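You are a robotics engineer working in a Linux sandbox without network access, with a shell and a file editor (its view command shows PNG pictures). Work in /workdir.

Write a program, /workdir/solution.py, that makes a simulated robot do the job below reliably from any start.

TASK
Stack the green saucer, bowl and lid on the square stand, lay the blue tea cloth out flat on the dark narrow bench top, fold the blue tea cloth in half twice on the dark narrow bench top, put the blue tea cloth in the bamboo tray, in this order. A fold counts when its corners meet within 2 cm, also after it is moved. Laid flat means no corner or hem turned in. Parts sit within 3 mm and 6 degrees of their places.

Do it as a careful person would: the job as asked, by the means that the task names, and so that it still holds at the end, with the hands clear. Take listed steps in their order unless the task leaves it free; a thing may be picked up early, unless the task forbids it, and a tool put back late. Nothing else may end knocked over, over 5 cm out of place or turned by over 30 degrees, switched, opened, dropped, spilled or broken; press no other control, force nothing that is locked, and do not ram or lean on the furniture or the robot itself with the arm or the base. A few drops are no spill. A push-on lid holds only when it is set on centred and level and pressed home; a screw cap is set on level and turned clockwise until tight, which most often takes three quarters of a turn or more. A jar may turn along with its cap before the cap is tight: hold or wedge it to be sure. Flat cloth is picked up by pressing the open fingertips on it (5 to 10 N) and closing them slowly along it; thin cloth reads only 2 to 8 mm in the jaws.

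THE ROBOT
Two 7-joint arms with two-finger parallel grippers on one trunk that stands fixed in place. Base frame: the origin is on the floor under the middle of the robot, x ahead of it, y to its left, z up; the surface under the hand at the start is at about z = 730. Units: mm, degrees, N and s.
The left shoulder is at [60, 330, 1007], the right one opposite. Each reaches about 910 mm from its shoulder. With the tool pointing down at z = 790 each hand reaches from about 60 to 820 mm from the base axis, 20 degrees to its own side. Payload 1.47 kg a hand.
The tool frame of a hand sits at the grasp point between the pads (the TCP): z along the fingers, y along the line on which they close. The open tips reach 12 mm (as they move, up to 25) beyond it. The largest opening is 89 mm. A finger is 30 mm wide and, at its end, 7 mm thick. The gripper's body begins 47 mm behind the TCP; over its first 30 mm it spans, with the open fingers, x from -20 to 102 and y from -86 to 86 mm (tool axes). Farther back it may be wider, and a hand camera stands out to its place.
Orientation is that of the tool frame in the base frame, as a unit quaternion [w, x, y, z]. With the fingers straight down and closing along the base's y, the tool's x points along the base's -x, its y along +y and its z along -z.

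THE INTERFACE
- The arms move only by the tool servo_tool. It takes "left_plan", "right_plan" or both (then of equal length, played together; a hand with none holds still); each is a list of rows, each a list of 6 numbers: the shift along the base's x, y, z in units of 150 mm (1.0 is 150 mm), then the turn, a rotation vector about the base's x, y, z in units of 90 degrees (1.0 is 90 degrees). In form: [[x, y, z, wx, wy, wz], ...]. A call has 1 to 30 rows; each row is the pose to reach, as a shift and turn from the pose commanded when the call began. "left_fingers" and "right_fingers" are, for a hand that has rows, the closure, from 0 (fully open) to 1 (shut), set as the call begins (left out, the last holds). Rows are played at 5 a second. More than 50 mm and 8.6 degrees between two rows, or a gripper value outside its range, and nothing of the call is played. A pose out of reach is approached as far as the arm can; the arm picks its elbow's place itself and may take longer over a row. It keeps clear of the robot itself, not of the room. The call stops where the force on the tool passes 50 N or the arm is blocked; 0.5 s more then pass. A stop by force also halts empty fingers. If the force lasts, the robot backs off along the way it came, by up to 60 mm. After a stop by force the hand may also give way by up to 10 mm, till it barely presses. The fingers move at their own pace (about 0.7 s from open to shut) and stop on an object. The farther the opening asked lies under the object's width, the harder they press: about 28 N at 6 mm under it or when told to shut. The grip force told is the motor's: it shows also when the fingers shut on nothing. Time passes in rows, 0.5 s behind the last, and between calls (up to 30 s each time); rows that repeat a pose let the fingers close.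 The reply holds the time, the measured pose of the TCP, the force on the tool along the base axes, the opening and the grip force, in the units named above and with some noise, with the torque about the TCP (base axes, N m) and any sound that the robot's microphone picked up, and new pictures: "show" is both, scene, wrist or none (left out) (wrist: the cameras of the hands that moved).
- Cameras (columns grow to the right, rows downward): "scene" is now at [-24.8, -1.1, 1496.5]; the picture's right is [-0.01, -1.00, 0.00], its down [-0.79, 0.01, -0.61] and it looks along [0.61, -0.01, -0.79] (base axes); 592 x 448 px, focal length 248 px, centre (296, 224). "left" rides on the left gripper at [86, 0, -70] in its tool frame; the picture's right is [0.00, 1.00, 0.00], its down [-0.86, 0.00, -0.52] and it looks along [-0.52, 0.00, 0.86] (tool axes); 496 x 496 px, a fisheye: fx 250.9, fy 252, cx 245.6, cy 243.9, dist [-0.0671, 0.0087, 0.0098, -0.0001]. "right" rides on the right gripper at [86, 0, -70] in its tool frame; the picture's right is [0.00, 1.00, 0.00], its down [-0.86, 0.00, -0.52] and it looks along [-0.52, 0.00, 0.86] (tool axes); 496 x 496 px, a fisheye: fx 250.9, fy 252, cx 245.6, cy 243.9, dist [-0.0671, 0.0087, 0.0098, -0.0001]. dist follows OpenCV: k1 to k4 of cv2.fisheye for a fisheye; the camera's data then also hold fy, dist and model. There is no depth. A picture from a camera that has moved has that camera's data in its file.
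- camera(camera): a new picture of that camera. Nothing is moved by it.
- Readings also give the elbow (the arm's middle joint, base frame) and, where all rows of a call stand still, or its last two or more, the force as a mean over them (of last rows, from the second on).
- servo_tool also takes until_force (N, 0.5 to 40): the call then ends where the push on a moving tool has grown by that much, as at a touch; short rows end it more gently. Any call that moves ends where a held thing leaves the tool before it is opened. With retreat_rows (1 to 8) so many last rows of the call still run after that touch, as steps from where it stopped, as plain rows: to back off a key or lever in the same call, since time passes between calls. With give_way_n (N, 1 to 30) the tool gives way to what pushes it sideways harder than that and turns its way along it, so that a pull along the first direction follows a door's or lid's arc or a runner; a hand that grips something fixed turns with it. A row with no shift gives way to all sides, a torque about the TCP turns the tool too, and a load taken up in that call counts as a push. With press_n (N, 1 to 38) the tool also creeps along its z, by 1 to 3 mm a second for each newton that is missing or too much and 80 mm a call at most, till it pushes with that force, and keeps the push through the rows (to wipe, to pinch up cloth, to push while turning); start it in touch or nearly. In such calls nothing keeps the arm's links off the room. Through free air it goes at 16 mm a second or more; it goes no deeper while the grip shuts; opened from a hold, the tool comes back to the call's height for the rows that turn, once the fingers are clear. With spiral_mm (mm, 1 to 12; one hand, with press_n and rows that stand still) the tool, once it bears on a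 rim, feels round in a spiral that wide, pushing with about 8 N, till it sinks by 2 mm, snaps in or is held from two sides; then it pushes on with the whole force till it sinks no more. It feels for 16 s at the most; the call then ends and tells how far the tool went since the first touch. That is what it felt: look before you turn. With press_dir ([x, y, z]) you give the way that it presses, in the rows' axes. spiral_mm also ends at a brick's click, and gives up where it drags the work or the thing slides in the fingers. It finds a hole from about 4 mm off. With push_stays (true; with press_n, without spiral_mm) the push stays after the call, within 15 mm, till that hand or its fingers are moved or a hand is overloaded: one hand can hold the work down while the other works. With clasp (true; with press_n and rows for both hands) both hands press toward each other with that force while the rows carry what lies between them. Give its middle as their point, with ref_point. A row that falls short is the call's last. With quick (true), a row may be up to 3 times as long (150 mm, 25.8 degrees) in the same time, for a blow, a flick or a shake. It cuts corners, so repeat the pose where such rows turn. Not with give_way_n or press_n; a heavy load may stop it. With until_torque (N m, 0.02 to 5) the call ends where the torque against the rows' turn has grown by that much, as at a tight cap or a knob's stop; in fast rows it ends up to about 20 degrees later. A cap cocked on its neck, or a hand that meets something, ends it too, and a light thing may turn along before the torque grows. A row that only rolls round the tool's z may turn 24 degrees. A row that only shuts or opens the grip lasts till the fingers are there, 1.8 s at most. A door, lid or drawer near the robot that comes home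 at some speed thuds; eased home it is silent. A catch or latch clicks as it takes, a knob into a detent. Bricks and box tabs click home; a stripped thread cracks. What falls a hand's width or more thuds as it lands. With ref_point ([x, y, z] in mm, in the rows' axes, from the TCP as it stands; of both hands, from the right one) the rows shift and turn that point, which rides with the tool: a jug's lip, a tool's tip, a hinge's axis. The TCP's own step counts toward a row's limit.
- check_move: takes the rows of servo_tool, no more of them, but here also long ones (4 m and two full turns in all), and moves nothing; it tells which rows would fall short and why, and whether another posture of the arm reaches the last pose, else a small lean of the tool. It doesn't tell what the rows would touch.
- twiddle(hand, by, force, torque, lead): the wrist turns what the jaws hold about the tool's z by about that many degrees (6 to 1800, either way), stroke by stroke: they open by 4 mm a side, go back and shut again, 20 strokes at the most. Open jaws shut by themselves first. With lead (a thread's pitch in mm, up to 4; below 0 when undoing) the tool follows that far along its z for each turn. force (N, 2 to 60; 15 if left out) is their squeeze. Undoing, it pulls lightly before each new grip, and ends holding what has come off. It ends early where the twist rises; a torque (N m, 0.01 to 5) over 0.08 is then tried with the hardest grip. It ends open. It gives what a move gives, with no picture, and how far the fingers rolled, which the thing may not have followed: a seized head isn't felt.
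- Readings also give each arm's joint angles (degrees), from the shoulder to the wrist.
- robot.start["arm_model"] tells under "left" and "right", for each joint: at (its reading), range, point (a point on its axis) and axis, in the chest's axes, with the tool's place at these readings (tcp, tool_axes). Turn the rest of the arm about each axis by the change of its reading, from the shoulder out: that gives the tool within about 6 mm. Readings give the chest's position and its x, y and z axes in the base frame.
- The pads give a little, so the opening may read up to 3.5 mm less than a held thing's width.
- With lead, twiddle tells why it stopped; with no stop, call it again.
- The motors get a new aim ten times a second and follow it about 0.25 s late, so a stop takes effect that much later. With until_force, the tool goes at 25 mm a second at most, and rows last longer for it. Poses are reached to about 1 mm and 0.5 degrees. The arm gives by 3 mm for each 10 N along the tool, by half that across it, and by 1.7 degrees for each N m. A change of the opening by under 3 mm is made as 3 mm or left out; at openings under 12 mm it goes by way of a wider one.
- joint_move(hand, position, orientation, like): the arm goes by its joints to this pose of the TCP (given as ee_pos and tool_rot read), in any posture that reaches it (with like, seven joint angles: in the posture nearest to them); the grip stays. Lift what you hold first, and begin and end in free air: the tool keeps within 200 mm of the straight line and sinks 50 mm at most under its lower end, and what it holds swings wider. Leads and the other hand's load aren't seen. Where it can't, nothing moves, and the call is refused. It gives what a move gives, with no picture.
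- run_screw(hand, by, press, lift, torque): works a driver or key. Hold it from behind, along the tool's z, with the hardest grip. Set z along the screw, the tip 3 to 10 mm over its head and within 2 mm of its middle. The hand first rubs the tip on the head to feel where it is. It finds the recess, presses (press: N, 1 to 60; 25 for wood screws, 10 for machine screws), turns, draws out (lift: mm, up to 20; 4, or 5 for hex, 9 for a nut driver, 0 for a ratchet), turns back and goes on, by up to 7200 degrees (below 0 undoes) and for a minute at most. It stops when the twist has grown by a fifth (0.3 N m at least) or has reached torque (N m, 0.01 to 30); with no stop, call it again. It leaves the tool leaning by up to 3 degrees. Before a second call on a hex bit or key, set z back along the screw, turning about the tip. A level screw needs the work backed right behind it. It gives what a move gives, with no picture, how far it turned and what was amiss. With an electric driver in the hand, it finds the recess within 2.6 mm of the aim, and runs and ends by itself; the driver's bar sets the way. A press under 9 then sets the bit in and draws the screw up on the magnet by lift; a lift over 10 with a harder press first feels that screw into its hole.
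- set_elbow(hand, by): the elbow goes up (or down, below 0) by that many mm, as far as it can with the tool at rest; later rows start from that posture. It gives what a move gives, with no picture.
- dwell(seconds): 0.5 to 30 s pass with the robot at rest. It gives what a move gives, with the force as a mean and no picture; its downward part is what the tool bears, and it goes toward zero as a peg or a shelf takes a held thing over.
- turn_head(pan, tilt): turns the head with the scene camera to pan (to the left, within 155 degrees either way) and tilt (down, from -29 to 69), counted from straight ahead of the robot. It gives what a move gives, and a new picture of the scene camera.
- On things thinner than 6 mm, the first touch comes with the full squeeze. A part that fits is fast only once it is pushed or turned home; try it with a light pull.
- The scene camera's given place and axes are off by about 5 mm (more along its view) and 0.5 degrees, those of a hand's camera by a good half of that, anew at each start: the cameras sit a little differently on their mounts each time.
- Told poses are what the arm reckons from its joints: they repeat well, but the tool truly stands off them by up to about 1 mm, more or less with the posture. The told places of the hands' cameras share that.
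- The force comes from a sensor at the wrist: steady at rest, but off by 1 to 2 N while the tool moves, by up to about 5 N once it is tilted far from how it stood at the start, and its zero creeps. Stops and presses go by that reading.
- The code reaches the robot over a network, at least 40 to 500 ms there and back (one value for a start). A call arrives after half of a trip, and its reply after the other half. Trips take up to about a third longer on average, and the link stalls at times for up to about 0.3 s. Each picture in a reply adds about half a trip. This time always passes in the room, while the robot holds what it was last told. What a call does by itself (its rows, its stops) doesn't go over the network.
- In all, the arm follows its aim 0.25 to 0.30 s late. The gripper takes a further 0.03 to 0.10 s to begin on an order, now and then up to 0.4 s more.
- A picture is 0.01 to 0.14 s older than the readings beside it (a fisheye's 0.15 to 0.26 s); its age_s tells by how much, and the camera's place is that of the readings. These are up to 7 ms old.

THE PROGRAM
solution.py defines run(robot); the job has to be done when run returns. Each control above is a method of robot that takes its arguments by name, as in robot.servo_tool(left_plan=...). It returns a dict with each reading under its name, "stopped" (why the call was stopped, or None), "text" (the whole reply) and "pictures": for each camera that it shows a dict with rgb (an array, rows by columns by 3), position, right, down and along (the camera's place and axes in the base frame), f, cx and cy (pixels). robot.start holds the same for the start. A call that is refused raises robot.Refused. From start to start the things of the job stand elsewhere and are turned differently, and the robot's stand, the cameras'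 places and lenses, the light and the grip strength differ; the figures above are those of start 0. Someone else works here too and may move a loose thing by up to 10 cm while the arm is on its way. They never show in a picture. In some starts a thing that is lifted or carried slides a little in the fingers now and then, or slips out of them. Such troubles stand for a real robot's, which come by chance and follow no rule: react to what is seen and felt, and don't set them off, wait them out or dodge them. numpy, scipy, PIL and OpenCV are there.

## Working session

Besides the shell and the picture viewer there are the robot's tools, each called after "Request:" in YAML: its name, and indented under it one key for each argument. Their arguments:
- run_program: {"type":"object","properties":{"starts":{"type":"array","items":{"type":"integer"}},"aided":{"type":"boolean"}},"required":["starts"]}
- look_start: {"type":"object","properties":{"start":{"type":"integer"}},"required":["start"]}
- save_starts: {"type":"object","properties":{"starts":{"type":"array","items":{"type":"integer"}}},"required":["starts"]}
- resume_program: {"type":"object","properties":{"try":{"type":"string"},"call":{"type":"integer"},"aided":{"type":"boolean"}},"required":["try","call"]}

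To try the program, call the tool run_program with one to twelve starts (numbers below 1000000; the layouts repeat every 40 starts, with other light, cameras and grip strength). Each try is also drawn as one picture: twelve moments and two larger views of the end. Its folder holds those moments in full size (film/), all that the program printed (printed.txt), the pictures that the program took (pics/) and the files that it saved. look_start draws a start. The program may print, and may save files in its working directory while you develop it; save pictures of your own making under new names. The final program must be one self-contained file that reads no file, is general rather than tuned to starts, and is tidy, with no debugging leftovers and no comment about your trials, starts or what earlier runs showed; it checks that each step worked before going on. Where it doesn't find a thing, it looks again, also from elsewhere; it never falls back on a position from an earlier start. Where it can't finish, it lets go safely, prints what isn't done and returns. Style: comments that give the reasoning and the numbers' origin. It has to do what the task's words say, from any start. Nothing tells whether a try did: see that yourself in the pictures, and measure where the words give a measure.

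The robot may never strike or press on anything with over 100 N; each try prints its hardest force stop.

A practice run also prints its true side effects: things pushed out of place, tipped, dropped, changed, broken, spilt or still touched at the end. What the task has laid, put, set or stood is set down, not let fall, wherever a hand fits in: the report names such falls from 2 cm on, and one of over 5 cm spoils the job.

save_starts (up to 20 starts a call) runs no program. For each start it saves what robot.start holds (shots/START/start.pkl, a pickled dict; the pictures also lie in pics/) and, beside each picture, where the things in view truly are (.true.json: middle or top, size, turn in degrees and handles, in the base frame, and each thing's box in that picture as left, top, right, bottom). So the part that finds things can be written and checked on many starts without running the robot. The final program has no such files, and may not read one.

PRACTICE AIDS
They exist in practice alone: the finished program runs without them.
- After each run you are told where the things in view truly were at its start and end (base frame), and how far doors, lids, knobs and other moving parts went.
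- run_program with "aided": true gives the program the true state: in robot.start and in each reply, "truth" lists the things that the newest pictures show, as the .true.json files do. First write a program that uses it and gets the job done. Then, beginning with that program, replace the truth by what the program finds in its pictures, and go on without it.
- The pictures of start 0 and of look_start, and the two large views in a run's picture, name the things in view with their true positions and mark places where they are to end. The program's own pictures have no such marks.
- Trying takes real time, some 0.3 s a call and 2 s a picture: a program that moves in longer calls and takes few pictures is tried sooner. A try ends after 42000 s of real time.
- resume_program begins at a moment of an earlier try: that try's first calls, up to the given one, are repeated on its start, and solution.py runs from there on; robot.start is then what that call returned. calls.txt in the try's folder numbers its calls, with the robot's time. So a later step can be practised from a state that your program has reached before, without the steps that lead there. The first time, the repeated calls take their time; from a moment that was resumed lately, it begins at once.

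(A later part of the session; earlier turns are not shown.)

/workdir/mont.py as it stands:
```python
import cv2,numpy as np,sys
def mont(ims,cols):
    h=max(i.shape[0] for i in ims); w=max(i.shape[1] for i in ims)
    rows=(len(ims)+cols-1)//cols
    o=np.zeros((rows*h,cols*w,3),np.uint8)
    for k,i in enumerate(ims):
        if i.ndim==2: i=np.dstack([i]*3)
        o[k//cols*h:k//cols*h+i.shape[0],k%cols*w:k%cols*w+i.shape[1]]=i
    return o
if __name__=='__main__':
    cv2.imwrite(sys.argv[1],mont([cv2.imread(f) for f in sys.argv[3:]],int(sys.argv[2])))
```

View /workdir/v/a.png

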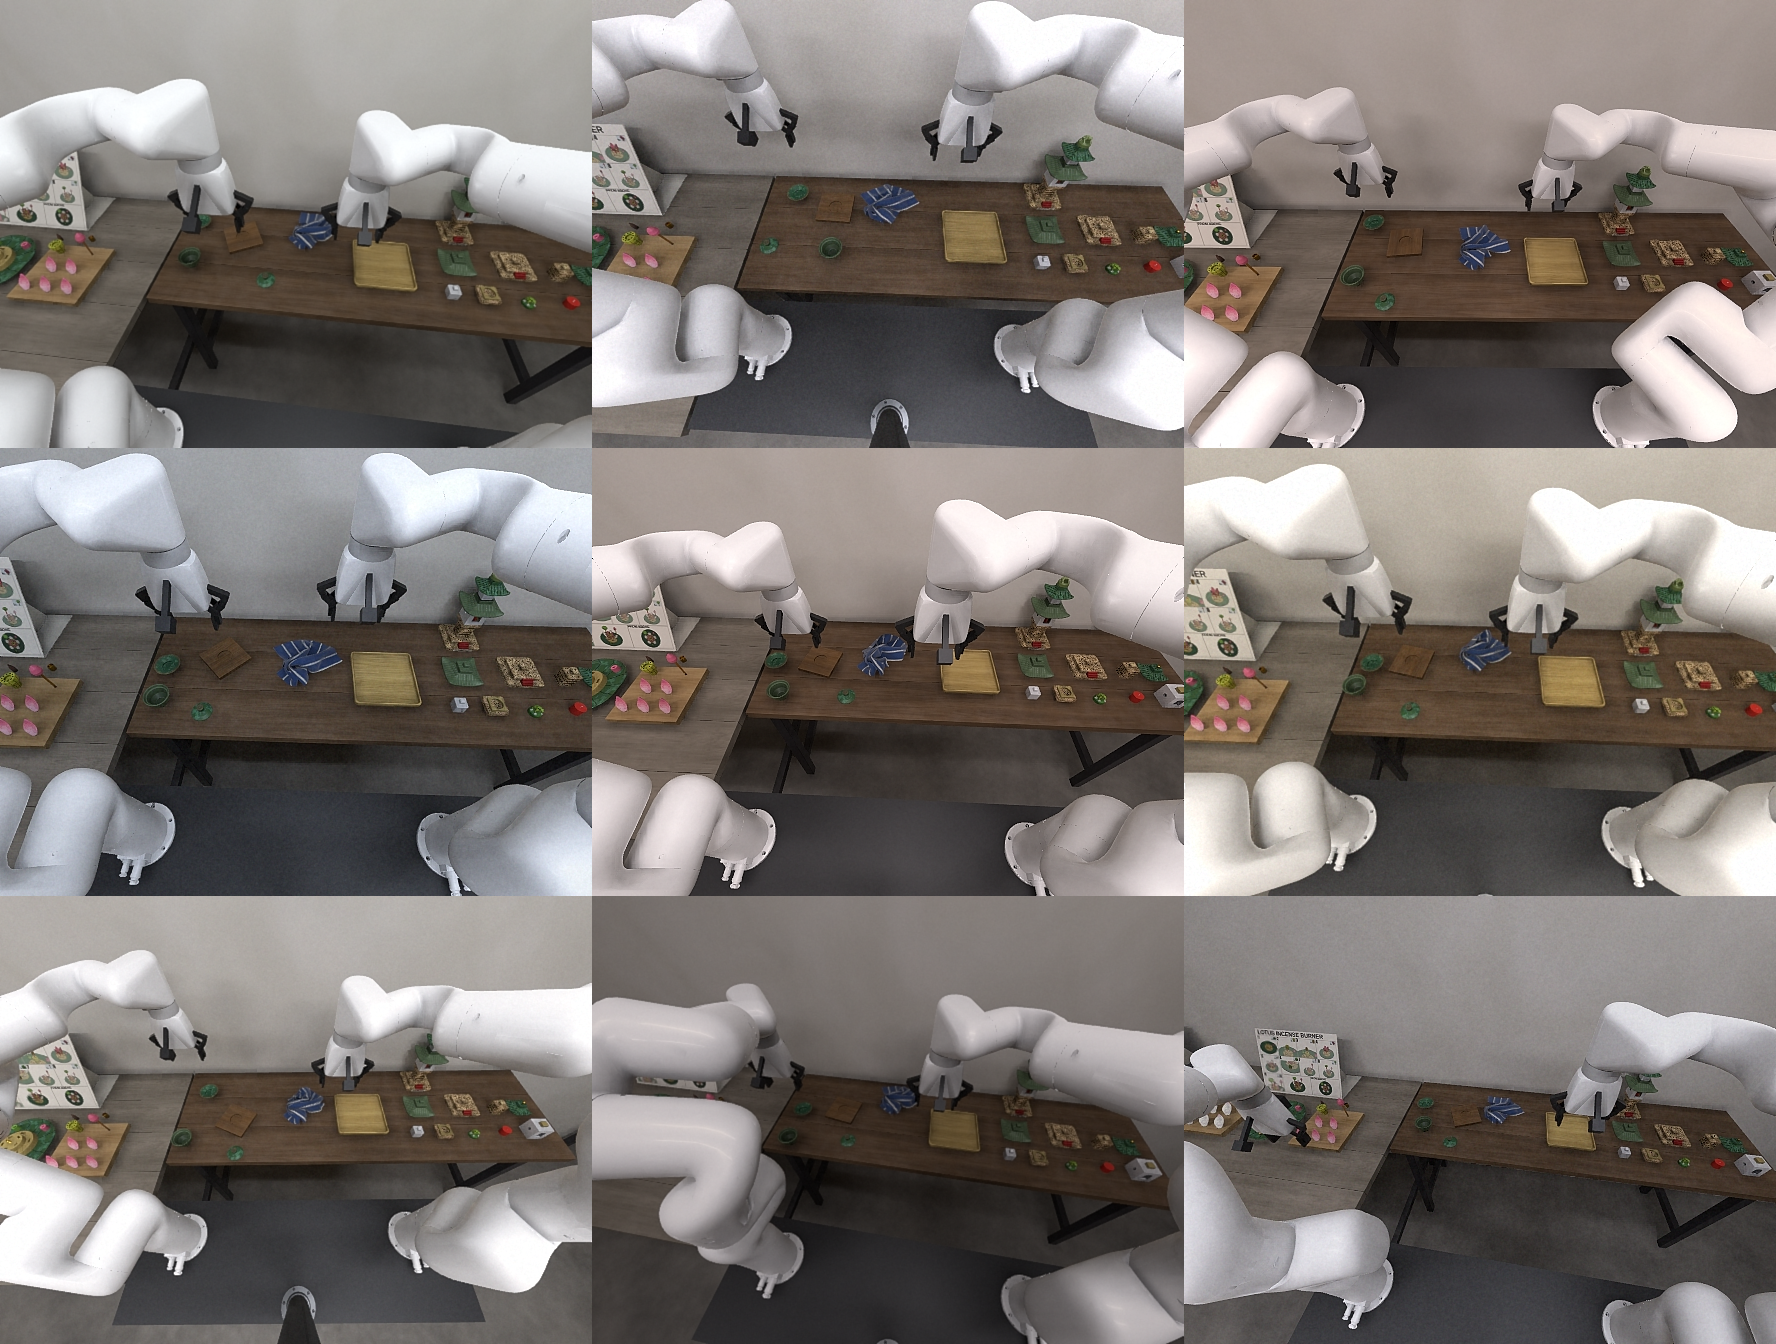

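View /workdir/v/b.png

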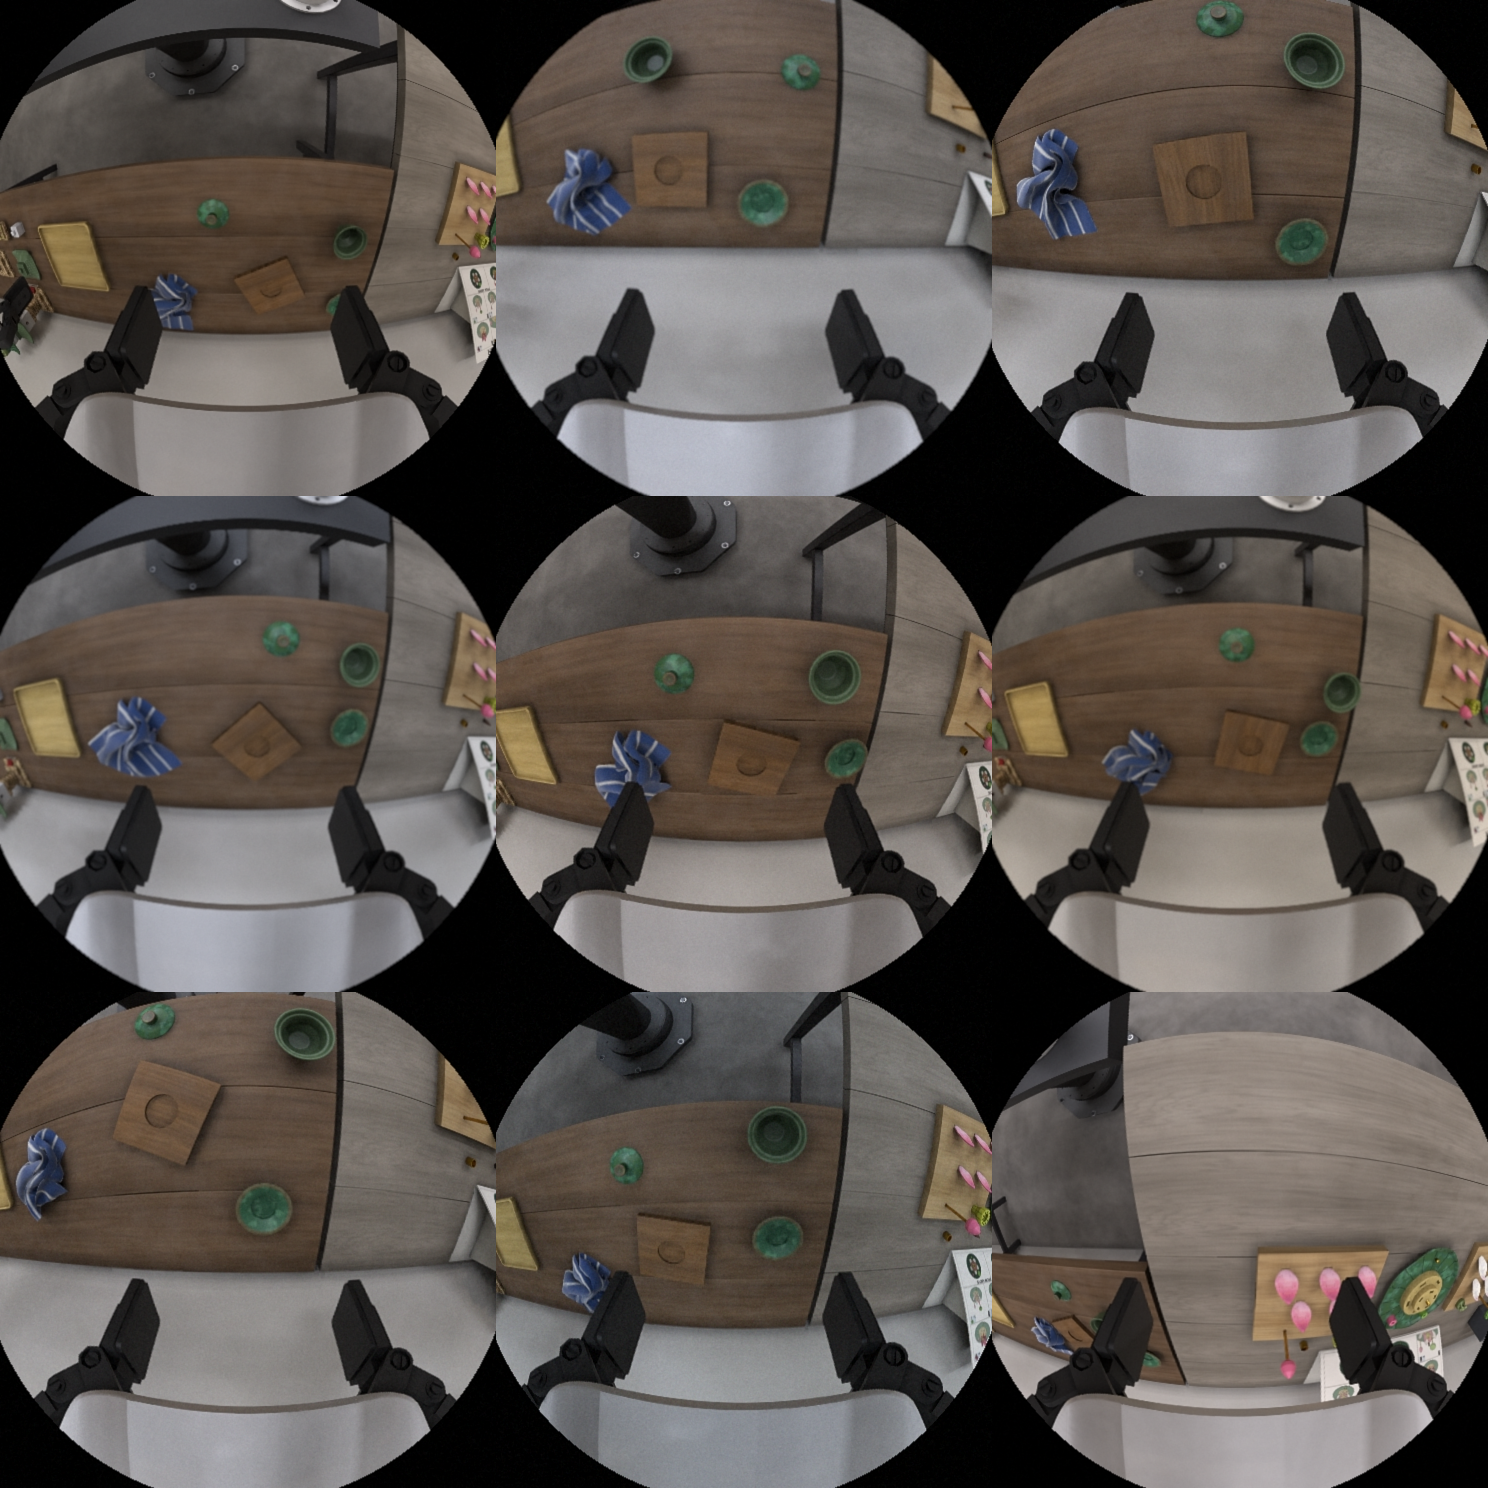

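```bash
cd /workdir && python3 - <<'E'
import pickle
for s in range(40):
    d=pickle.load(open(f'shots/{s}/start.pkl','rb'))
    print(s,d['left_ee_pos'],d['left_tool_rot'],d['left_joint angles'],'|',d['right_ee_pos'],d['right_tool_rot'],d['right_joint angles'],d['head pan, tilt'], d['pictures']['scene']['f'])
E
```

```text
0 [476.2, 278.8, 1004.7] [0.0, -0.001, 1.0, 0.0] [77.4, -25.4, -60.6, 121.4, -23.0, 73.1, -153.6] | [382.3, -83.2, 1076.1] [0.001, -0.001, 1.0, 0.0] [42.1, -14.3, -4.0, 113.9, -1.1, 80.2, -141.7] [-0.8, 52.1] 247.5
1 [390.0, 249.3, 1077.7] [0.0, -0.001, 1.0, 0.0] [59.7, -34.1, -33.3, 123.6, -18.0, 86.1, -147.6] | [501.9, -106.0, 1038.2] [0.0, 0.0, 1.0, 0.0] [10.9, 3.2, 16.5, 101.5, -0.9, 75.4, -152.4] [6.7, 56.5] 253.7
2 [402.0, 229.5, 1077.3] [0.0, -0.001, 1.0, -0.001] [60.4, -29.8, -33.4, 121.3, -15.9, 84.5, -147.7] | [457.0, -75.3, 1019.2] [0.0, 0.0, 1.0, 0.0] [27.3, -1.3, 5.3, 109.7, 0.1, 71.5, -147.4] [6.3, 44.7] 292.2
3 [494.2, 324.5, 1038.7] [0.001, 0.0, 1.0, 0.0] [73.5, -22.1, -62.3, 113.8, -20.0, 77.6, -162.5] | [442.5, -135.0, 1055.6] [0.0, 0.0, 1.0, 0.0] [55.9, -10.9, -26.2, 112.8, -4.9, 77.1, -148.8] [2.1, 58.8] 260.6
4 [567.3, 315.9, 985.9] [0.0, -0.002, 1.0, 0.001] [111.8, -46.7, -85.3, 102.6, -46.8, 84.8, -145.6] | [536.6, -188.1, 969.0] [0.001, 0.0, 1.0, 0.001] [-57.2, 36.3, 89.9, 108.2, -37.7, 75.3, -136.2] [0.3, 47.9] 265.8
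5 [407.3, 219.7, 1058.0] [0.0, 0.0, 1.0, 0.0] [83.3, -38.7, -47.8, 122.4, -27.7, 86.4, -135.6] | [448.6, -114.3, 1049.5] [0.0, 0.0, 1.0, 0.0] [37.1, -6.9, -7.6, 110.8, -0.9, 76.0, -150.2] [2.0, 54.5] 300.2
6 [470.5, 252.3, 991.5] [0.0, 0.0, 1.0, 0.0] [85.8, -29.3, -64.2, 122.9, -27.4, 72.9, -146.4] | [382.7, -82.8, 1065.7] [0.0, 0.0, 1.0, 0.0] [44.2, -14.2, -5.9, 115.5, -1.4, 78.6, -141.2] [2.6, 51.1] 277.1
7 [391.8, 245.8, 1077.8] [0.0, 0.0, 1.0, 0.0] [59.8, -33.5, -33.3, 123.3, -17.7, 85.8, -147.6] | [384.5, -74.6, 1054.0] [-0.001, 0.0, 1.0, 0.0] [40.8, -12.9, -2.3, 116.1, -0.5, 76.8, -141.3] [2.8, 54.2] 282.3
8 [556.3, 349.9, 995.3] [0.001, -0.001, 1.0, 0.0] [105.3, -46.4, -82.5, 104.0, -46.1, 85.7, -149.3] | [444.5, -127.6, 986.3] [0.0, 0.0, 1.0, 0.0] [41.6, -7.5, -13.2, 121.8, -1.9, 65.6, -150.7] [0.0, 56.0] 227.2
9 [416.9, 201.3, 1044.1] [0.0, 0.0, 1.0, 0.0] [69.3, -26.8, -40.2, 123.1, -17.3, 78.5, -144.2] | [432.3, -165.1, 1050.4] [0.001, 0.0, 1.0, 0.001] [85.1, -24.5, -50.6, 117.2, -19.0, 79.4, -139.3] [4.9, 51.3] 307.3
10 [401.1, 230.5, 1077.6] [-0.001, 0.001, 1.0, 0.0] [60.4, -30.0, -33.4, 121.4, -16.0, 84.7, -147.8] | [446.8, -122.1, 1023.9] [0.0, 0.0, 1.0, 0.0] [41.5, -7.8, -12.4, 115.8, -1.8, 71.8, -150.3] [-1.1, 56.1] 224.2
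11 [487.4, 307.1, 1027.9] [0.001, 0.0, 1.0, 0.0] [74.6, -23.6, -61.1, 116.6, -21.2, 76.2, -159.1] | [432.2, -166.1, 1066.3] [0.001, 0.0, 1.0, 0.0] [84.7, -24.3, -49.7, 114.7, -18.5, 81.9, -139.6] [-0.4, 51.8] 258.3
12 [403.4, 227.7, 1032.8] [0.001, -0.001, 1.0, -0.001] [37.0, -24.7, -16.9, 128.9, -7.2, 74.8, -156.5] | [429.9, -170.2, 1038.7] [0.0, -0.001, 1.0, 0.0] [82.4, -24.6, -49.3, 119.7, -18.9, 77.6, -140.0] [-0.2, 51.2] 261.4
13 [480.7, 423.7, 1003.6] [0.0, -0.001, 1.0, 0.0] [-81.2, -19.7, 61.3, 119.5, 18.1, 71.1, 152.6] | [460.6, -45.0, 1019.3] [0.0, 0.0, 1.0, 0.0] [23.8, 2.7, 12.0, 105.1, -0.6, 72.2, -144.1] [9.2, 50.7] 239.5
14 [413.1, 208.8, 1030.3] [0.0, 0.0, 1.0, 0.0] [83.2, -36.1, -49.9, 125.4, -27.2, 80.8, -135.9] | [488.5, -86.4, 989.3] [0.0, 0.0, 1.0, 0.0] [11.8, 3.8, 18.4, 109.0, -1.3, 67.4, -149.4] [4.6, 57.6] 262.2
15 [413.4, 208.5, 1057.3] [0.0, 0.0, 1.0, 0.0] [37.7, -21.4, -15.5, 122.5, -5.7, 78.2, -155.6] | [496.2, -194.8, 979.7] [0.0, 0.0, 1.0, 0.0] [15.6, -2.9, 1.6, 118.1, 0.1, 64.8, -162.8] [0.4, 51.4] 232.3
16 [541.4, 328.2, 985.9] [0.0, -0.001, 1.0, 0.001] [100.3, -29.6, -86.7, 110.4, -30.9, 73.9, -156.4] | [453.4, -95.2, 974.2] [0.001, 0.001, 1.0, 0.0] [28.4, -2.4, 2.3, 118.5, 0.1, 63.8, -149.2] [6.7, 52.9] 254.8
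17 [431.0, 315.0, 1028.1] [0.0, -0.001, 1.0, 0.0] [53.6, -29.5, -41.7, 126.7, -19.6, 77.0, -159.5] | [453.9, -89.9, 985.8] [0.0, -0.001, 1.0, 0.0] [25.4, -2.3, 5.8, 116.4, 0.2, 65.9, -148.9] [2.5, 55.0] 269.8
18 [385.1, 256.0, 1057.4] [0.0, 0.0, 1.0, 0.0] [67.1, -39.8, -38.8, 127.5, -23.7, 85.8, -142.9] | [446.6, -121.3, 1016.6] [0.0, 0.0, 1.0, 0.0] [42.3, -7.6, -13.1, 116.8, -1.8, 70.6, -150.1] [10.2, 49.5] 226.0
19 [467.0, 332.9, 988.5] [0.001, -0.002, 1.0, 0.0] [72.8, -31.8, -61.9, 125.3, -29.1, 73.2, -155.7] | [444.9, -127.8, 1032.4] [0.0, 0.0, 1.0, 0.0] [50.2, -9.2, -20.9, 115.4, -3.4, 73.2, -149.4] [4.3, 54.3] 299.7
20 [387.4, 253.0, 1060.5] [0.0, 0.0, 1.0, 0.0] [34.8, -29.3, -16.7, 127.7, -8.2, 80.7, -158.5] | [448.1, -114.6, 1010.5] [0.0, -0.001, 1.0, 0.0] [36.8, -6.4, -7.4, 116.7, -0.9, 69.6, -150.3] [3.5, 51.5] 259.3
21 [307.1, 645.4, 974.3] [0.0, 0.0, 1.0, 0.0] [-26.3, -14.6, -23.7, 129.7, -6.5, 63.9, 133.6] | [449.5, -111.6, 985.9] [0.0, 0.0, 1.0, 0.0] [27.9, -5.1, 1.4, 119.4, 0.1, 65.6, -150.8] [7.3, 62.2] 231.1
22 [467.0, 264.5, 1023.9] [-0.001, 0.0, 1.0, 0.0] [75.0, -25.1, -55.7, 120.0, -21.2, 75.9, -152.6] | [442.9, -134.9, 1037.2] [-0.001, 0.001, 1.0, -0.001] [55.0, -10.6, -25.7, 115.5, -4.7, 74.3, -148.9] [6.7, 54.1] 284.3
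23 [378.4, 266.7, 1078.3] [0.001, -0.001, 1.0, 0.0] [46.9, -34.3, -25.7, 126.0, -14.2, 85.6, -153.6] | [387.2, -55.4, 1065.8] [0.0, -0.001, 1.0, -0.001] [35.6, -10.2, 4.0, 111.6, 0.7, 78.6, -140.7] [7.9, 53.6] 285.6
24 [496.4, 433.3, 971.9] [0.0, -0.002, 1.0, 0.001] [-86.4, -12.4, 69.1, 120.4, 12.7, 64.5, 156.8] | [458.5, -61.1, 1007.8] [0.0, 0.0, 1.0, 0.0] [28.7, 0.8, 5.3, 109.3, -0.1, 70.0, -146.0] [8.0, 53.7] 264.5
25 [436.7, 342.1, 999.2] [-0.001, -0.002, 1.0, -0.001] [62.5, -34.7, -52.7, 129.2, -27.8, 75.5, -157.0] | [501.4, -94.7, 1045.4] [0.001, 0.0, 1.0, 0.0] [6.1, 4.3, 22.9, 99.4, -1.8, 76.6, -150.6] [3.0, 52.9] 242.3
26 [518.7, 377.1, 990.5] [0.0, -0.001, 1.0, 0.0] [87.1, -30.8, -79.3, 114.0, -31.4, 74.8, -161.3] | [454.4, -88.5, 1002.9] [0.0, 0.0, 1.0, 0.0] [27.2, -2.6, 4.1, 114.0, 0.2, 68.6, -148.7] [2.0, 54.1] 266.4
27 [327.9, 627.5, 970.4] [0.0, 0.0, 1.0, 0.0] [-20.8, -14.6, -25.2, 130.2, -6.9, 63.3, 137.8] | [432.0, -167.2, 1061.7] [0.001, 0.0, 1.0, 0.0] [84.6, -24.6, -49.8, 115.6, -18.9, 81.3, -139.5] [8.6, 46.1] 236.1
28 [412.2, 209.8, 1077.3] [-0.001, 0.0, 1.0, 0.001] [66.1, -27.2, -36.7, 118.7, -16.0, 84.0, -145.7] | [384.7, -72.9, 1068.5] [0.0, -0.001, 1.0, 0.0] [40.8, -12.7, -2.1, 113.6, -0.5, 79.0, -141.3] [3.9, 54.9] 295.8
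29 [463.2, 266.7, 999.9] [0.0, -0.001, 1.0, 0.0] [34.8, -14.2, -23.6, 125.0, -6.1, 68.1, -165.8] | [451.2, -104.4, 1032.2] [0.0, 0.0, 1.0, 0.0] [30.2, -5.3, -0.2, 112.0, 0.0, 73.3, -150.0] [3.5, 50.7] 250.3
30 [407.5, 220.4, 1069.1] [0.001, -0.001, 1.0, 0.001] [83.7, -38.5, -47.4, 120.4, -27.4, 88.2, -135.6] | [458.9, -61.0, 980.9] [0.0, 0.0, 1.0, 0.0] [28.4, 1.7, 5.6, 112.7, -0.2, 65.6, -145.9] [8.5, 49.4] 236.4
31 [395.9, 239.3, 1046.8] [0.0, 0.0, 1.0, 0.0] [36.0, -26.9, -16.7, 128.2, -7.7, 77.8, -157.4] | [449.2, -111.1, 999.1] [0.0, 0.0, 1.0, 0.0] [29.0, -5.5, 0.4, 117.8, 0.0, 67.8, -150.7] [-0.5, 51.9] 281.2
32 [429.9, 302.8, 1047.0] [0.0, 0.0, 1.0, 0.0] [27.3, -22.5, -19.2, 124.6, -7.4, 76.9, -168.8] | [381.7, -84.7, 1057.4] [0.0, -0.001, 1.0, 0.0] [46.2, -14.6, -7.7, 117.2, -2.0, 77.4, -141.0] [6.0, 49.5] 235.4
33 [481.8, 230.8, 984.9] [0.001, -0.001, 1.0, 0.0] [93.1, -27.1, -69.6, 120.9, -26.9, 71.2, -144.8] | [440.4, -140.5, 1025.6] [-0.001, -0.001, 1.0, 0.001] [83.4, -17.2, -50.6, 118.0, -13.7, 73.6, -142.0] [0.5, 51.7] 273.2
34 [460.0, 284.5, 1054.0] [0.001, 0.0, 1.0, 0.0] [69.7, -26.7, -51.2, 117.3, -20.8, 80.8, -154.9] | [443.9, -130.3, 1003.2] [-0.001, 0.001, 1.0, 0.002] [47.1, -8.8, -18.6, 120.0, -2.8, 68.4, -150.1] [3.2, 54.1] 242.1
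35 [390.7, 312.2, 1071.3] [-0.001, 0.002, 1.0, 0.002] [27.7, -30.6, -18.4, 126.4, -9.5, 83.2, -167.3] | [446.0, -122.4, 978.2] [0.0, 0.0, 1.0, 0.0] [36.5, -6.3, -7.9, 122.0, -1.0, 64.3, -151.0] [7.5, 55.4] 267.3
36 [458.0, 274.9, 974.9] [0.002, 0.002, 1.0, 0.002] [62.3, -21.0, -48.9, 129.1, -17.5, 66.0, -157.6] | [381.4, -89.7, 1070.7] [0.0, 0.0, 1.0, 0.0] [46.3, -15.3, -8.2, 115.6, -2.2, 79.5, -141.2] [3.5, 53.9] 237.6
37 [479.8, 325.3, 1049.8] [0.0, -0.001, 1.0, 0.0] [71.1, -25.7, -58.1, 114.6, -21.9, 80.3, -160.3] | [439.1, -145.9, 1034.6] [0.0, -0.001, 1.0, 0.0] [83.3, -18.6, -50.2, 117.3, -14.7, 75.3, -141.6] [6.5, 51.1] 239.1
38 [407.3, 219.8, 1061.6] [0.0, -0.001, 1.0, 0.0] [37.0, -23.3, -15.8, 123.3, -6.3, 79.3, -156.3] | [370.2, -127.1, 1072.7] [0.0, 0.0, 1.0, 0.0] [61.6, -23.1, -22.9, 120.3, -8.9, 81.3, -138.3] [4.4, 48.9] 294.5
39 [393.1, 244.1, 1043.3] [0.0, 0.0, 1.0, 0.0] [75.3, -41.3, -44.2, 127.9, -27.5, 84.9, -138.2] | [461.2, -34.6, 1012.8] [0.0, 0.0, 1.0, 0.0] [24.4, 4.2, 12.4, 104.6, -0.9, 71.4, -142.9] [8.3, 49.3] 289.1
```

```bash
mkdir -p /workdir/dev && cd /workdir && cat > dev/base0.py <<'E'
import numpy as np, cv2, pickle, time
from scipy.spatial.transform import Rotation as Rot

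R0 = np.diag([-1.0, 1.0, -1.0])
def rz(d): return Rot.from_euler('z', d, degrees=True).as_matrix()
def ry(d): return Rot.from_euler('y', d, degrees=True).as_matrix()
def rx(d): return Rot.from_euler('x', d, degrees=True).as_matrix()
def q2m(q): return Rot.from_quat([q[1], q[2], q[3], q[0]]).as_matrix()
def m2q(m):
    x, y, z, w = Rot.from_matrix(m).as_quat(); return [w, x, y, z]
def down(yaw=0, lean=0): return rz(yaw) @ ry(lean) @ R0

class Bot:
    def __init__(s, robot):
        s.r = robot; s.last = robot.start; s.n = 0; s.log = []
        s.cmd = {h: s.pose(h) for h in ('left', 'right')}
    def pose(s, h): return np.array(s.last[h + '_ee_pos'], float), q2m(s.last[h + '_tool_rot'])
    def force(s, h): return np.array(s.last[h + '_contact_force'])
    def gap(s, h): return s.last[h + '_finger_gap']
    def joints(s, h): return s.last[h + '_joint angles']
    def note(s, rep, tag=''):
        s.last = {**s.last, **rep}
        s.log.append((tag, {k: v for k, v in rep.items()}))
        return rep
    def save(s, name='log.pkl'): pickle.dump(s.log, open(name, 'wb'))
    def path(s, ways, step=40, astep=8, fingers=None, hold=0, tag='', **kw):
        """ways: hand -> list of (pos, R)"""
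        n = len(next(iter(ways.values())))
        cur = {h: s.cmd[h] for h in ways}; rows = {h: [] for h in ways}
        for i in range(n):
            tg = {h: (np.array(ways[h][i][0], float), cur[h][1] if ways[h][i][1] is None else ways[h][i][1]) for h in ways}
            rv = {h: Rot.from_matrix(tg[h][1] @ cur[h][1].T).as_rotvec() for h in ways}
            k = max(1, *[int(np.ceil(max(np.linalg.norm(tg[h][0] - cur[h][0]) / step, np.degrees(np.linalg.norm(rv[h])) / astep))) for h in ways])
            for j in range(1, k + 1):
                for h in ways:
                    rows[h].append((cur[h][0] + (tg[h][0] - cur[h][0]) * j / k, Rot.from_rotvec(rv[h] * j / k).as_matrix() @ cur[h][1]))
            cur = tg
        for h in ways: rows[h] += [rows[h][-1]] * hold
        N = len(next(iter(rows.values()))); i = 0
        show = kw.pop('show', None)
        while i < N:
            m = min(30, N - i)
            # keep each call's whole turn well under half a turn
            for h in ways:
                for j in range(m):
                    if np.degrees(Rot.from_matrix(rows[h][i + j][1] @ s.cmd[h][1].T).magnitude()) > 150: m = min(m, j); break
            a = dict(kw)
            for h in ways:
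                p0, r0 = s.cmd[h]
                a[h + '_plan'] = [[*((p - p0) / 150).tolist(), *(Rot.from_matrix(r @ r0.T).as_rotvec() / (np.pi / 2)).tolist()] for p, r in rows[h][i:i + m]]
                if fingers and h in fingers and i == 0: a[h + '_fingers'] = float(fingers[h])
            if show and i + m >= N: a['show'] = show
            rep = s.note(s.r.servo_tool(**a), tag)
            for h in ways: s.cmd[h] = rows[h][i + m - 1]
            if rep['stopped'] or 'press_n' in kw:
                if rep['stopped']: print('stopped', tag, rep['stopped'])
                for h in ways: s.cmd[h] = s.pose(h)
                if rep['stopped']: break
            i += m
        return rep
    def go(s, h, p, R=None, fingers=None, **kw):
        return s.path({h: [(p, R)]}, fingers=None if fingers is None else {h: fingers}, **kw)
    def jm(s, h, p, R, like=None):
        a = dict(hand=h, position=list(map(float, p)), orientation=list(map(float, m2q(R))))
        if like is not None: a['like'] = list(map(float, like))
        rep = s.note(s.r.joint_move(**a), 'jm')
        s.cmd[h] = s.pose(h)
        return rep
    def cam(s, c, tag=''):
        return s.note(s.r.camera(camera=c), tag)
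def truth(rep):
    t = rep.get('truth')
    if isinstance(t, dict): t = t.get('things', t)
    return {x['name']: x for x in t}
E
cat > dev/e1.py <<'E'
def run(robot):
    b = Bot(robot)
    print(robot.start.keys()); print(robot.start['truth'])
    T = truth(robot.start)
    t0=time.time()
    for name in ['green saucer', 'brewing bowl', 'brewing bowl lid', 'square brewing stand', 'blue tea cloth']:
        c = np.array(T[name]['centre'])
        b.go('left', [c[0], c[1], 900], down(0))
        r = b.go('left', [c[0]+10, c[1], 820], down(0), show='wrist', hold=2, tag=name)
        print(name, time.time()-t0, r['text'])
        if name != 'blue tea cloth':
            b.go('left', [c[0]-40, c[1], 800], down(0, -35), show='wrist', hold=2, tag=name)
            b.go('left', [c[0]-40, c[1], 900], down(0))
    b.go('left', [450, 330, 950], down(0))
    r = b.cam('scene'); print(r.keys(), r['text'], r.get('truth'))
    b.save()
E
cat dev/base0.py dev/e1.py > solution.py
```

```text
(no output)
```

Request:
run_program:
  starts: [1]
  aided: true

```text
start 1: the program ran to its end; ended at 42 s after 20 calls; force stops 0; side effects: none; picture: runs/004_start1/film.png
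truly, at the start (base frame, mm): square brewing stand middle [482.0, 231.0, 737.0], turned -56.0 degrees; green saucer middle [543.0, 388.0, 739.0], turned 115.0 degrees; brewing bowl middle [338.0, 314.0, 753.0], turned 161.0 degrees; brewing bowl lid middle [320.0, 195.0, 743.0], turned -113.0 degrees; blue tea cloth middle [406.0, 15.0, 746.0], its own corners [[394.0, -30.0, 731.0], [380.0, 67.0, 732.0], [483.0, 100.0, 731.0], [424.0, -120.0, 731.0]], 35% lying open; dark narrow bench top top [424.0, -265.0, 730.0], turned -90.0 degrees; cloth tray top [400.0, -255.0, 735.0], turned -90.0 degrees; bamboo tray middle [400.0, -255.0, 739.0], turned -90.0 degrees
truly, at the end (base frame, mm): square brewing stand middle [482.0, 231.0, 737.0], turned -56.0 degrees; green saucer middle [543.0, 388.0, 739.0], turned 115.0 degrees; brewing bowl middle [338.0, 314.0, 753.0], turned 161.0 degrees; brewing bowl lid middle [320.0, 195.0, 743.0], turned -113.0 degrees; blue tea cloth middle [406.0, 15.0, 746.0], its own corners [[394.0, -30.0, 731.0], [380.0, 67.0, 732.0], [483.0, 100.0, 731.0], [424.0, -120.0, 731.0]], 35% lying open; dark narrow bench top top [424.0, -265.0, 730.0], turned -90.0 degrees; cloth tray top [400.0, -255.0, 735.0], turned -90.0 degrees; bamboo tray middle [400.0, -255.0, 739.0], turned -90.0 degrees
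5.4, -152.4]
right_elbow: [122.9, -303.0, 1296.9]
left joints allow a turn about the tool's z of: [0.0, -360.0]
chest position: [0.1, -0.1, 1007.1]
chest axes: [[1.0, 0.0, 0.0], [0.0, 1.0, 0.0], [0.0, 0.0, 1.0]]
head pan, tilt: [6.7, 56.5]
blue tea cloth 22.12536644935608 clock: 38.3
left_ee_pos: [429.0, 19.7, 899.6]
left_tool_rot: [-0.131, 0.002, 0.991, -0.001]
left_contact_force: [0.1, 0.0, 0.0]
left_moment: [0.01, 0.01, 0.0]
left_finger_gap: 88.9
left_finger_force: 0.1
left_joint angles: [42.2, 15.6, -6.7, 107.3, 11.1, 69.9, -149.7]
left_elbow: [160.1, 247.9, 1275.1]
left hand out of reach, approached as far as the arm can: row 1 (row 1: the arm would meet the other arm; short by 18.0 mm and 0.0 degrees)
right_ee_pos: [501.9, -106.0, 1038.2]
right_tool_rot: [0.0, 0.0, 1.0, 0.0]
right_contact_force: [0.0, 0.0, 0.1]
right_moment: [0.0, 0.0, -0.01]
right_finger_gap: 88.9
right_finger_force: 0.1
right_joint angles: [10.9, 3.3, 16.5, 101.5, -1.0, 75.4, -152.4]
right_elbow: [122.9, -303.0, 1296.9]
left joints allow a turn about the tool's z of: [30.0, -70.0]
chest position: [0.1, -0.1, 1007.1]
chest axes: [[1.0, 0.0, 0.0], [0.0, 1.0, 0.0], [0.0, 0.0, 1.0]]
head pan, tilt: [6.7, 56.5]
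dict_keys(['stopped', 'text', 'taken', 'truth', 'pictures']) taken [{'name': 'square brewing stand', 'centre': [482.0, 231.0, 737.0], 'size': [120.0, 120.0, 14.0], 'yaw': -56.0, 'tilt': 0, 'foot_top_z': [730.0, 744.0]}, {'name': 'green saucer', 'centre': [543.0, 388.0, 739.0], 'size': [80.0, 78.0, 19.0], 'yaw': 115.0, 'tilt': 0, 'foot_top_z': [730.0, 749.0]}, {'name': 'brewing bowl', 'centre': [338.0, 314.0, 753.0], 'size': [72.0, 70.0, 47.0], 'yaw': 161.0, 'tilt': 0, 'foot_top_z': [730.0, 777.0]}, {'name': 'brewing bowl lid', 'centre': [320.0, 195.0, 743.0], 'size': [59.0, 59.0, 26.0], 'yaw': -113.0, 'tilt': 0, 'foot_top_z': [730.0, 756.0]}, {'name': 'blue tea cloth', 'centre': [406.0, 15.0, 746.0], 'corners': [[334.0, 29.0, 742.0], [424.0, -120.0, 731.0], [519.0, 1.0, 743.0], [483.0, 100.0, 731.0]], 'top_z': 788.0, 'own_corners': [[394.0, -30.0, 731.0], [380.0, 67.0, 732.0], [483.0, 100.0, 731.0], [424.0, -120.0, 731.0]], 'lies_open': 0.35}, {'name': 'dark narrow bench top', 'top': [424.0, -265.0, 730.0], 'size': [1450.0, 428.0], 'yaw': -90.0}, {'name': 'cloth tray', 'top': [400.0, -255.0, 735.0], 'size': [180.0, 180.0], 'yaw': -90.0}, {'name': 'bamboo tray', 'centre': [400.0, -255.0, 739.0], 'size': [190.0, 190.0, 18.0], 'yaw': -90.0, 'tilt': 0, 'foot_top_z': [730.0, 748.0]}]
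```

```bash
cd /workdir && ls -R runs/004_start1 | head -60; cat runs/004_start1/calls.txt | cut -c1-250; grep -v "^chest\|^head\|^right" runs/004_start1/printed.txt | cut -c1-300 | head -80
```

```text
runs/004_start1:
calls.txt
film
film.png
log.pkl
pics
printed.txt
solution.py

runs/004_start1/film:
00_0s.png
01_6s.png
02_6s.png
03_13s.png
04_18s.png
05_24s.png
06_24s.png
07_30s.png
08_37s.png
09_42s.png
10_42s.png
11_42s.png

runs/004_start1/pics:
000_left.json
000_left.png
000_right.json
000_right.png
000_scene.json
000_scene.png
002_left.json
002_left.png
004_left.json
004_left.png
008_left.json
008_left.png
009_left.json
009_left.png
013_left.json
013_left.png
014_left.json
014_left.png
018_left.json
018_left.png
020_left.json
020_left.png
024_left.json
024_left.png
026_scene.json
026_scene.png
1 3.0 s servo_tool
2 5.8 s servo_tool
3 8.6 s servo_tool
4 10.7 s servo_tool
5 12.6 s servo_tool
6 14.4 s servo_tool
7 16.3 s servo_tool
8 18.4 s servo_tool
9 20.1 s servo_tool
10 22.0 s servo_tool
11 24.4 s servo_tool
12 26.5 s servo_tool
13 28.6 s servo_tool
14 30.4 s servo_tool
15 32.9 s servo_tool
16 35.2 s servo_tool
17 37.2 s servo_tool
18 38.3 s servo_tool
19 41.5 s servo_tool
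20 41.8 s camera
dict_keys(['stopped', 'text', 'clock', 'left_ee_pos', 'left_tool_rot', 'left_contact_force', 'left_moment', 'left_finger_gap', 'left_finger_force', 'left_joint angles', 'left_elbow', 'right_ee_pos', 'right_tool_rot', 'right_contact_force', 'right_moment', 'right_finger_gap', 'right_finger_force', 'r
[{'name': 'square brewing stand', 'centre': [482.0, 231.0, 737.0], 'size': [120.0, 120.0, 14.0], 'yaw': -56.0, 'tilt': 0, 'foot_top_z': [730.0, 744.0]}, {'name': 'green saucer', 'centre': [543.0, 388.0, 739.0], 'size': [80.0, 78.0, 19.0], 'yaw': 115.0, 'tilt': 0, 'foot_top_z': [730.0, 749.0]}, {'nam
green saucer 3.0671896934509277 clock: 5.8
left_ee_pos: [553.3, 388.1, 820.1]
left_tool_rot: [0.0, -0.001, 1.0, 0.0]
left_contact_force: [-0.3, -0.2, 0.2]
left_mean force: [0.02, -0.07, -0.08]
left_moment: [0.03, -0.05, 0.0]
left_finger_gap: 88.9
left_finger_force: 0.1
left_joint angles: [114.5, -35.1, -116.4, 119.0, -41.0, 51.7, -158.3]
left_elbow: [181.0, 481.1, 1233.1]
left joints allow a turn about the tool's z of: [30.0, -360.0]
brewing bowl 8.08577036857605 clock: 14.4
left_ee_pos: [348.1, 314.0, 820.9]
left_tool_rot: [0.001, 0.002, 1.0, 0.001]
left_contact_force: [0.0, -0.2, 0.3]
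left_mean force: [0.43, -0.15, -0.23]
left_moment: [0.03, -0.01, 0.0]
left_finger_gap: 88.9
left_finger_force: 0.1
left_joint angles: [60.0, -37.8, -63.4, 161.1, -46.9, 48.8, -142.7]
left_elbow: [20.0, 493.0, 1253.0]
left joints allow a turn about the tool's z of: [40.0, -360.0]
brewing bowl lid 12.673256158828735 clock: 22.0
left_ee_pos: [351.5, 194.8, 828.7]
left_tool_rot: [-0.131, 0.001, 0.991, -0.001]
left_contact_force: [-0.1, -0.1, -0.1]
left_mean force: [0.31, -0.33, -0.39]
left_moment: [0.01, -0.02, 0.0]
left_finger_gap: 88.9
left_finger_force: 0.0
left_joint angles: [86.0, -9.8, -64.6, 145.2, -3.8, 53.0, -154.6]
left_elbow: [105.0, 361.0, 1300.0]
left joints allow a turn about the tool's z of: [60.0, -330.0]
square brewing stand 17.417354583740234 clock: 30.4
left_ee_pos: [513.6, 230.5, 828.7]
left_tool_rot: [-0.131, 0.001, 0.991, 0.0]
left_contact_force: [0.0, -0.3, 0.0]
left_mean force: [0.12, -0.23, -0.32]
left_moment: [0.05, -0.01, -0.01]
left_finger_gap: 88.9
left_finger_force: 0.0
left_joint angles: [25.7, 20.9, -15.8, 112.8, 9.2, 62.2, -175.4]
left_elbow: [202.9, 277.0, 1263.2]
left joints allow a turn about the tool's z of: [0.0, -360.0]
blue tea cloth 22.12536644935608 clock: 38.3
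left_ee_pos: [429.0, 19.7, 899.6]
left_tool_rot: [-0.131, 0.002, 0.991, -0.001]
left_contact_force: [0.1, 0.0, 0.0]
left_moment: [0.01, 0.01, 0.0]
left_finger_gap: 88.9
left_finger_force: 0.1
left_joint angles: [42.2, 15.6, -6.7, 107.3, 11.1, 69.9, -149.7]
left_elbow: [160.1, 247.9, 1275.1]
left hand out of reach, approached as far as the arm can: row 1 (row 1: the arm would meet the other arm; short by 18.0 mm and 0.0 degrees)
left joints allow a turn about the tool's z of: [30.0, -70.0]
dict_keys(['stopped', 'text', 'taken', 'truth', 'pictures']) taken [{'name': 'square brewing stand', 'centre': [482.0, 231.0, 737.0], 'size': [120.0, 120.0, 14.0], 'yaw': -56.0, 'tilt': 0, 'foot_top_z': [730.0, 744.0]}, {'name': 'green saucer', 'centre': [543.0, 388.0, 739.0], 'size': [80.0, 78.0, 1
```

View /workdir/runs/004_start1/film.png

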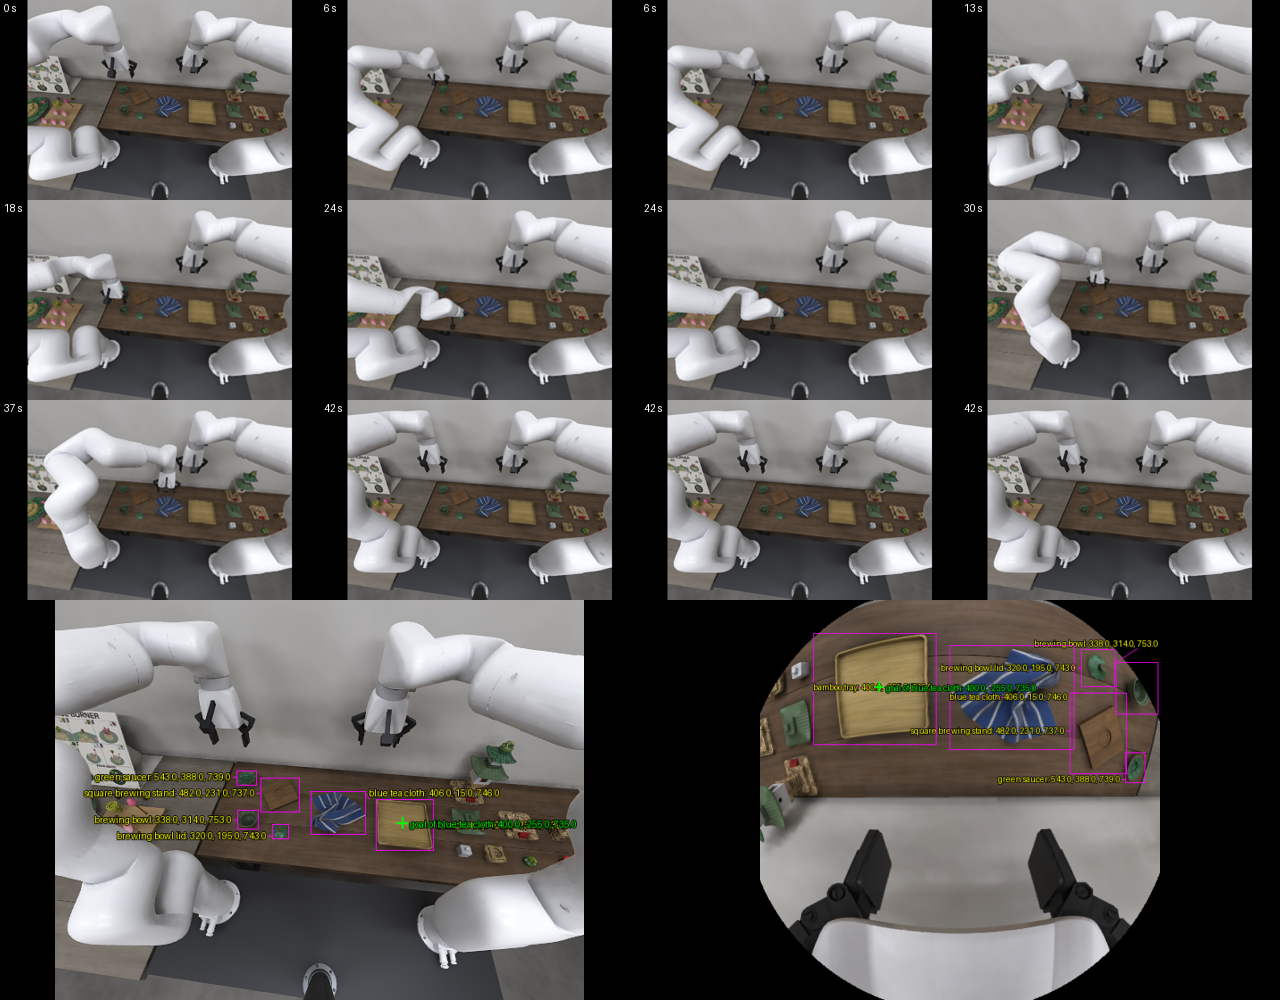

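```bash
cd /workdir && python3 mont.py v/a.png 3 runs/004_start1/pics/0{02,04,08,09,13,14,18,20,24}_left.png; python3 - <<'E'
import pickle
L=pickle.load(open('runs/004_start1/log.pkl','rb'))
for i,(t,r) in enumerate(L):
    print(i+1,t,r.get('left_ee_pos'),r.get('left_tool_rot'),r.get('left_joint angles'),[l for l in r['text'].split('\n') if 'reach' in l], list(r.get('pictures',{})))
print(L[1][1].keys())
E
```

```text
1  [543.1, 386.8, 900.1] [0.0, -0.001, 1.0, 0.0] [104.9, -23.5, -105.8, 118.3, -26.9, 58.0, -167.1] [] []
2 green saucer [553.3, 388.1, 820.1] [0.0, -0.001, 1.0, 0.0] [114.5, -35.1, -116.4, 119.0, -41.0, 51.7, -158.3] [] ['left']
3 green saucer [502.9, 387.4, 800.3] [0.302, 0.0, 0.953, 0.002] [86.4, -37.3, -107.8, 144.2, -121.8, 18.6, -97.0] [] ['left']
4  [502.5, 387.8, 899.8] [0.001, 0.003, 1.0, -0.001] [87.2, -32.1, -87.3, 126.2, -37.2, 61.2, -159.9] [] []
5  [338.3, 313.6, 900.4] [0.003, 0.002, 1.0, 0.001] [54.2, -50.9, -47.7, 156.9, -38.7, 67.6, -144.0] [] []
6 brewing bowl [348.1, 314.0, 820.9] [0.001, 0.002, 1.0, 0.001] [60.0, -37.8, -63.4, 161.1, -46.9, 48.8, -142.7] [] ['left']
7 brewing bowl [319.6, 314.0, 808.6] [0.174, 0.0, 0.985, 0.002] [34.0, -46.9, -57.0, 180.2, -78.7, 31.9, -129.0] ['left hand out of reach, approached as far as the arm can: row 4 (row 4: joint 4 at its end (1 is at the shoulder); short by 12.0 mm and 8.0 degrees)'] ['left']
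8  [319.2, 313.2, 908.9] [-0.129, 0.001, 0.992, 0.001] [60.1, -41.6, -51.4, 147.8, -26.8, 78.3, -149.7] [] []
9  [342.2, 194.1, 908.9] [-0.13, 0.001, 0.991, 0.001] [78.2, -25.2, -52.7, 140.5, -13.2, 69.6, -143.3] [] []
10 brewing bowl lid [351.5, 194.8, 828.7] [-0.131, 0.001, 0.991, -0.001] [86.0, -9.8, -64.6, 145.2, -3.8, 53.0, -154.6] [] ['left']
11 brewing bowl lid [301.5, 194.3, 809.0] [0.175, 0.0, 0.985, 0.001] [49.2, -29.3, -26.9, 176.0, -63.0, 23.4, -99.4] [] ['left']
12  [301.6, 195.4, 908.3] [-0.131, 0.0, 0.991, -0.001] [73.9, -33.3, -46.1, 147.3, -15.4, 70.8, -137.7] [] []
13  [503.6, 230.6, 908.3] [-0.132, 0.001, 0.991, -0.001] [38.9, 14.0, -30.1, 109.7, 9.8, 73.5, -175.6] [] []
14 square brewing stand [513.6, 230.5, 828.7] [-0.131, 0.001, 0.991, 0.0] [25.7, 20.9, -15.8, 112.8, 9.2, 62.2, -175.4] [] ['left']
15 square brewing stand [463.6, 231.1, 808.4] [0.176, -0.001, 0.984, -0.001] [31.1, 0.8, -21.1, 154.5, -33.4, 5.7, -137.2] [] ['left']
16  [463.2, 230.8, 909.2] [-0.131, 0.002, 0.991, -0.001] [31.7, 5.1, -20.0, 119.2, 5.1, 70.7, -171.1] [] []
17  [428.9, 18.9, 909.1] [-0.13, 0.002, 0.992, 0.001] [42.4, 15.0, -6.8, 106.4, 10.9, 71.3, -149.2] ['left hand out of reach, approached as far as the arm can: row 6 (row 6: the arm would meet the other arm; short by 5.0 mm and 0.0 degrees)'] []
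18 blue tea cloth [429.0, 19.7, 899.6] [-0.131, 0.002, 0.991, -0.001] [42.2, 15.6, -6.7, 107.3, 11.1, 69.9, -149.7] ['left hand out of reach, approached as far as the arm can: row 1 (row 1: the arm would meet the other arm; short by 18.0 mm and 0.0 degrees)'] ['left']
19  [463.7, 333.9, 1029.9] [-0.13, 0.002, 0.992, -0.001] [76.3, -7.0, -73.1, 106.7, -5.5, 90.3, -175.5] [] []
20  None None None [] ['scene']
dict_keys(['stopped', 'text', 'clock', 'left_ee_pos', 'left_tool_rot', 'left_contact_force', 'left_mean force', 'left_moment', 'left_finger_gap', 'left_finger_force', 'left_joint angles', 'left_elbow', 'right_ee_pos', 'right_tool_rot', 'right_contact_force', 'right_mean force', 'right_moment', 'right_finger_gap', 'right_finger_force', 'right_joint angles', 'right_elbow', "left joints allow a turn about the tool's z of", 'chest position', 'chest axes', 'head pan, tilt', 'truth', 'pictures'])
```

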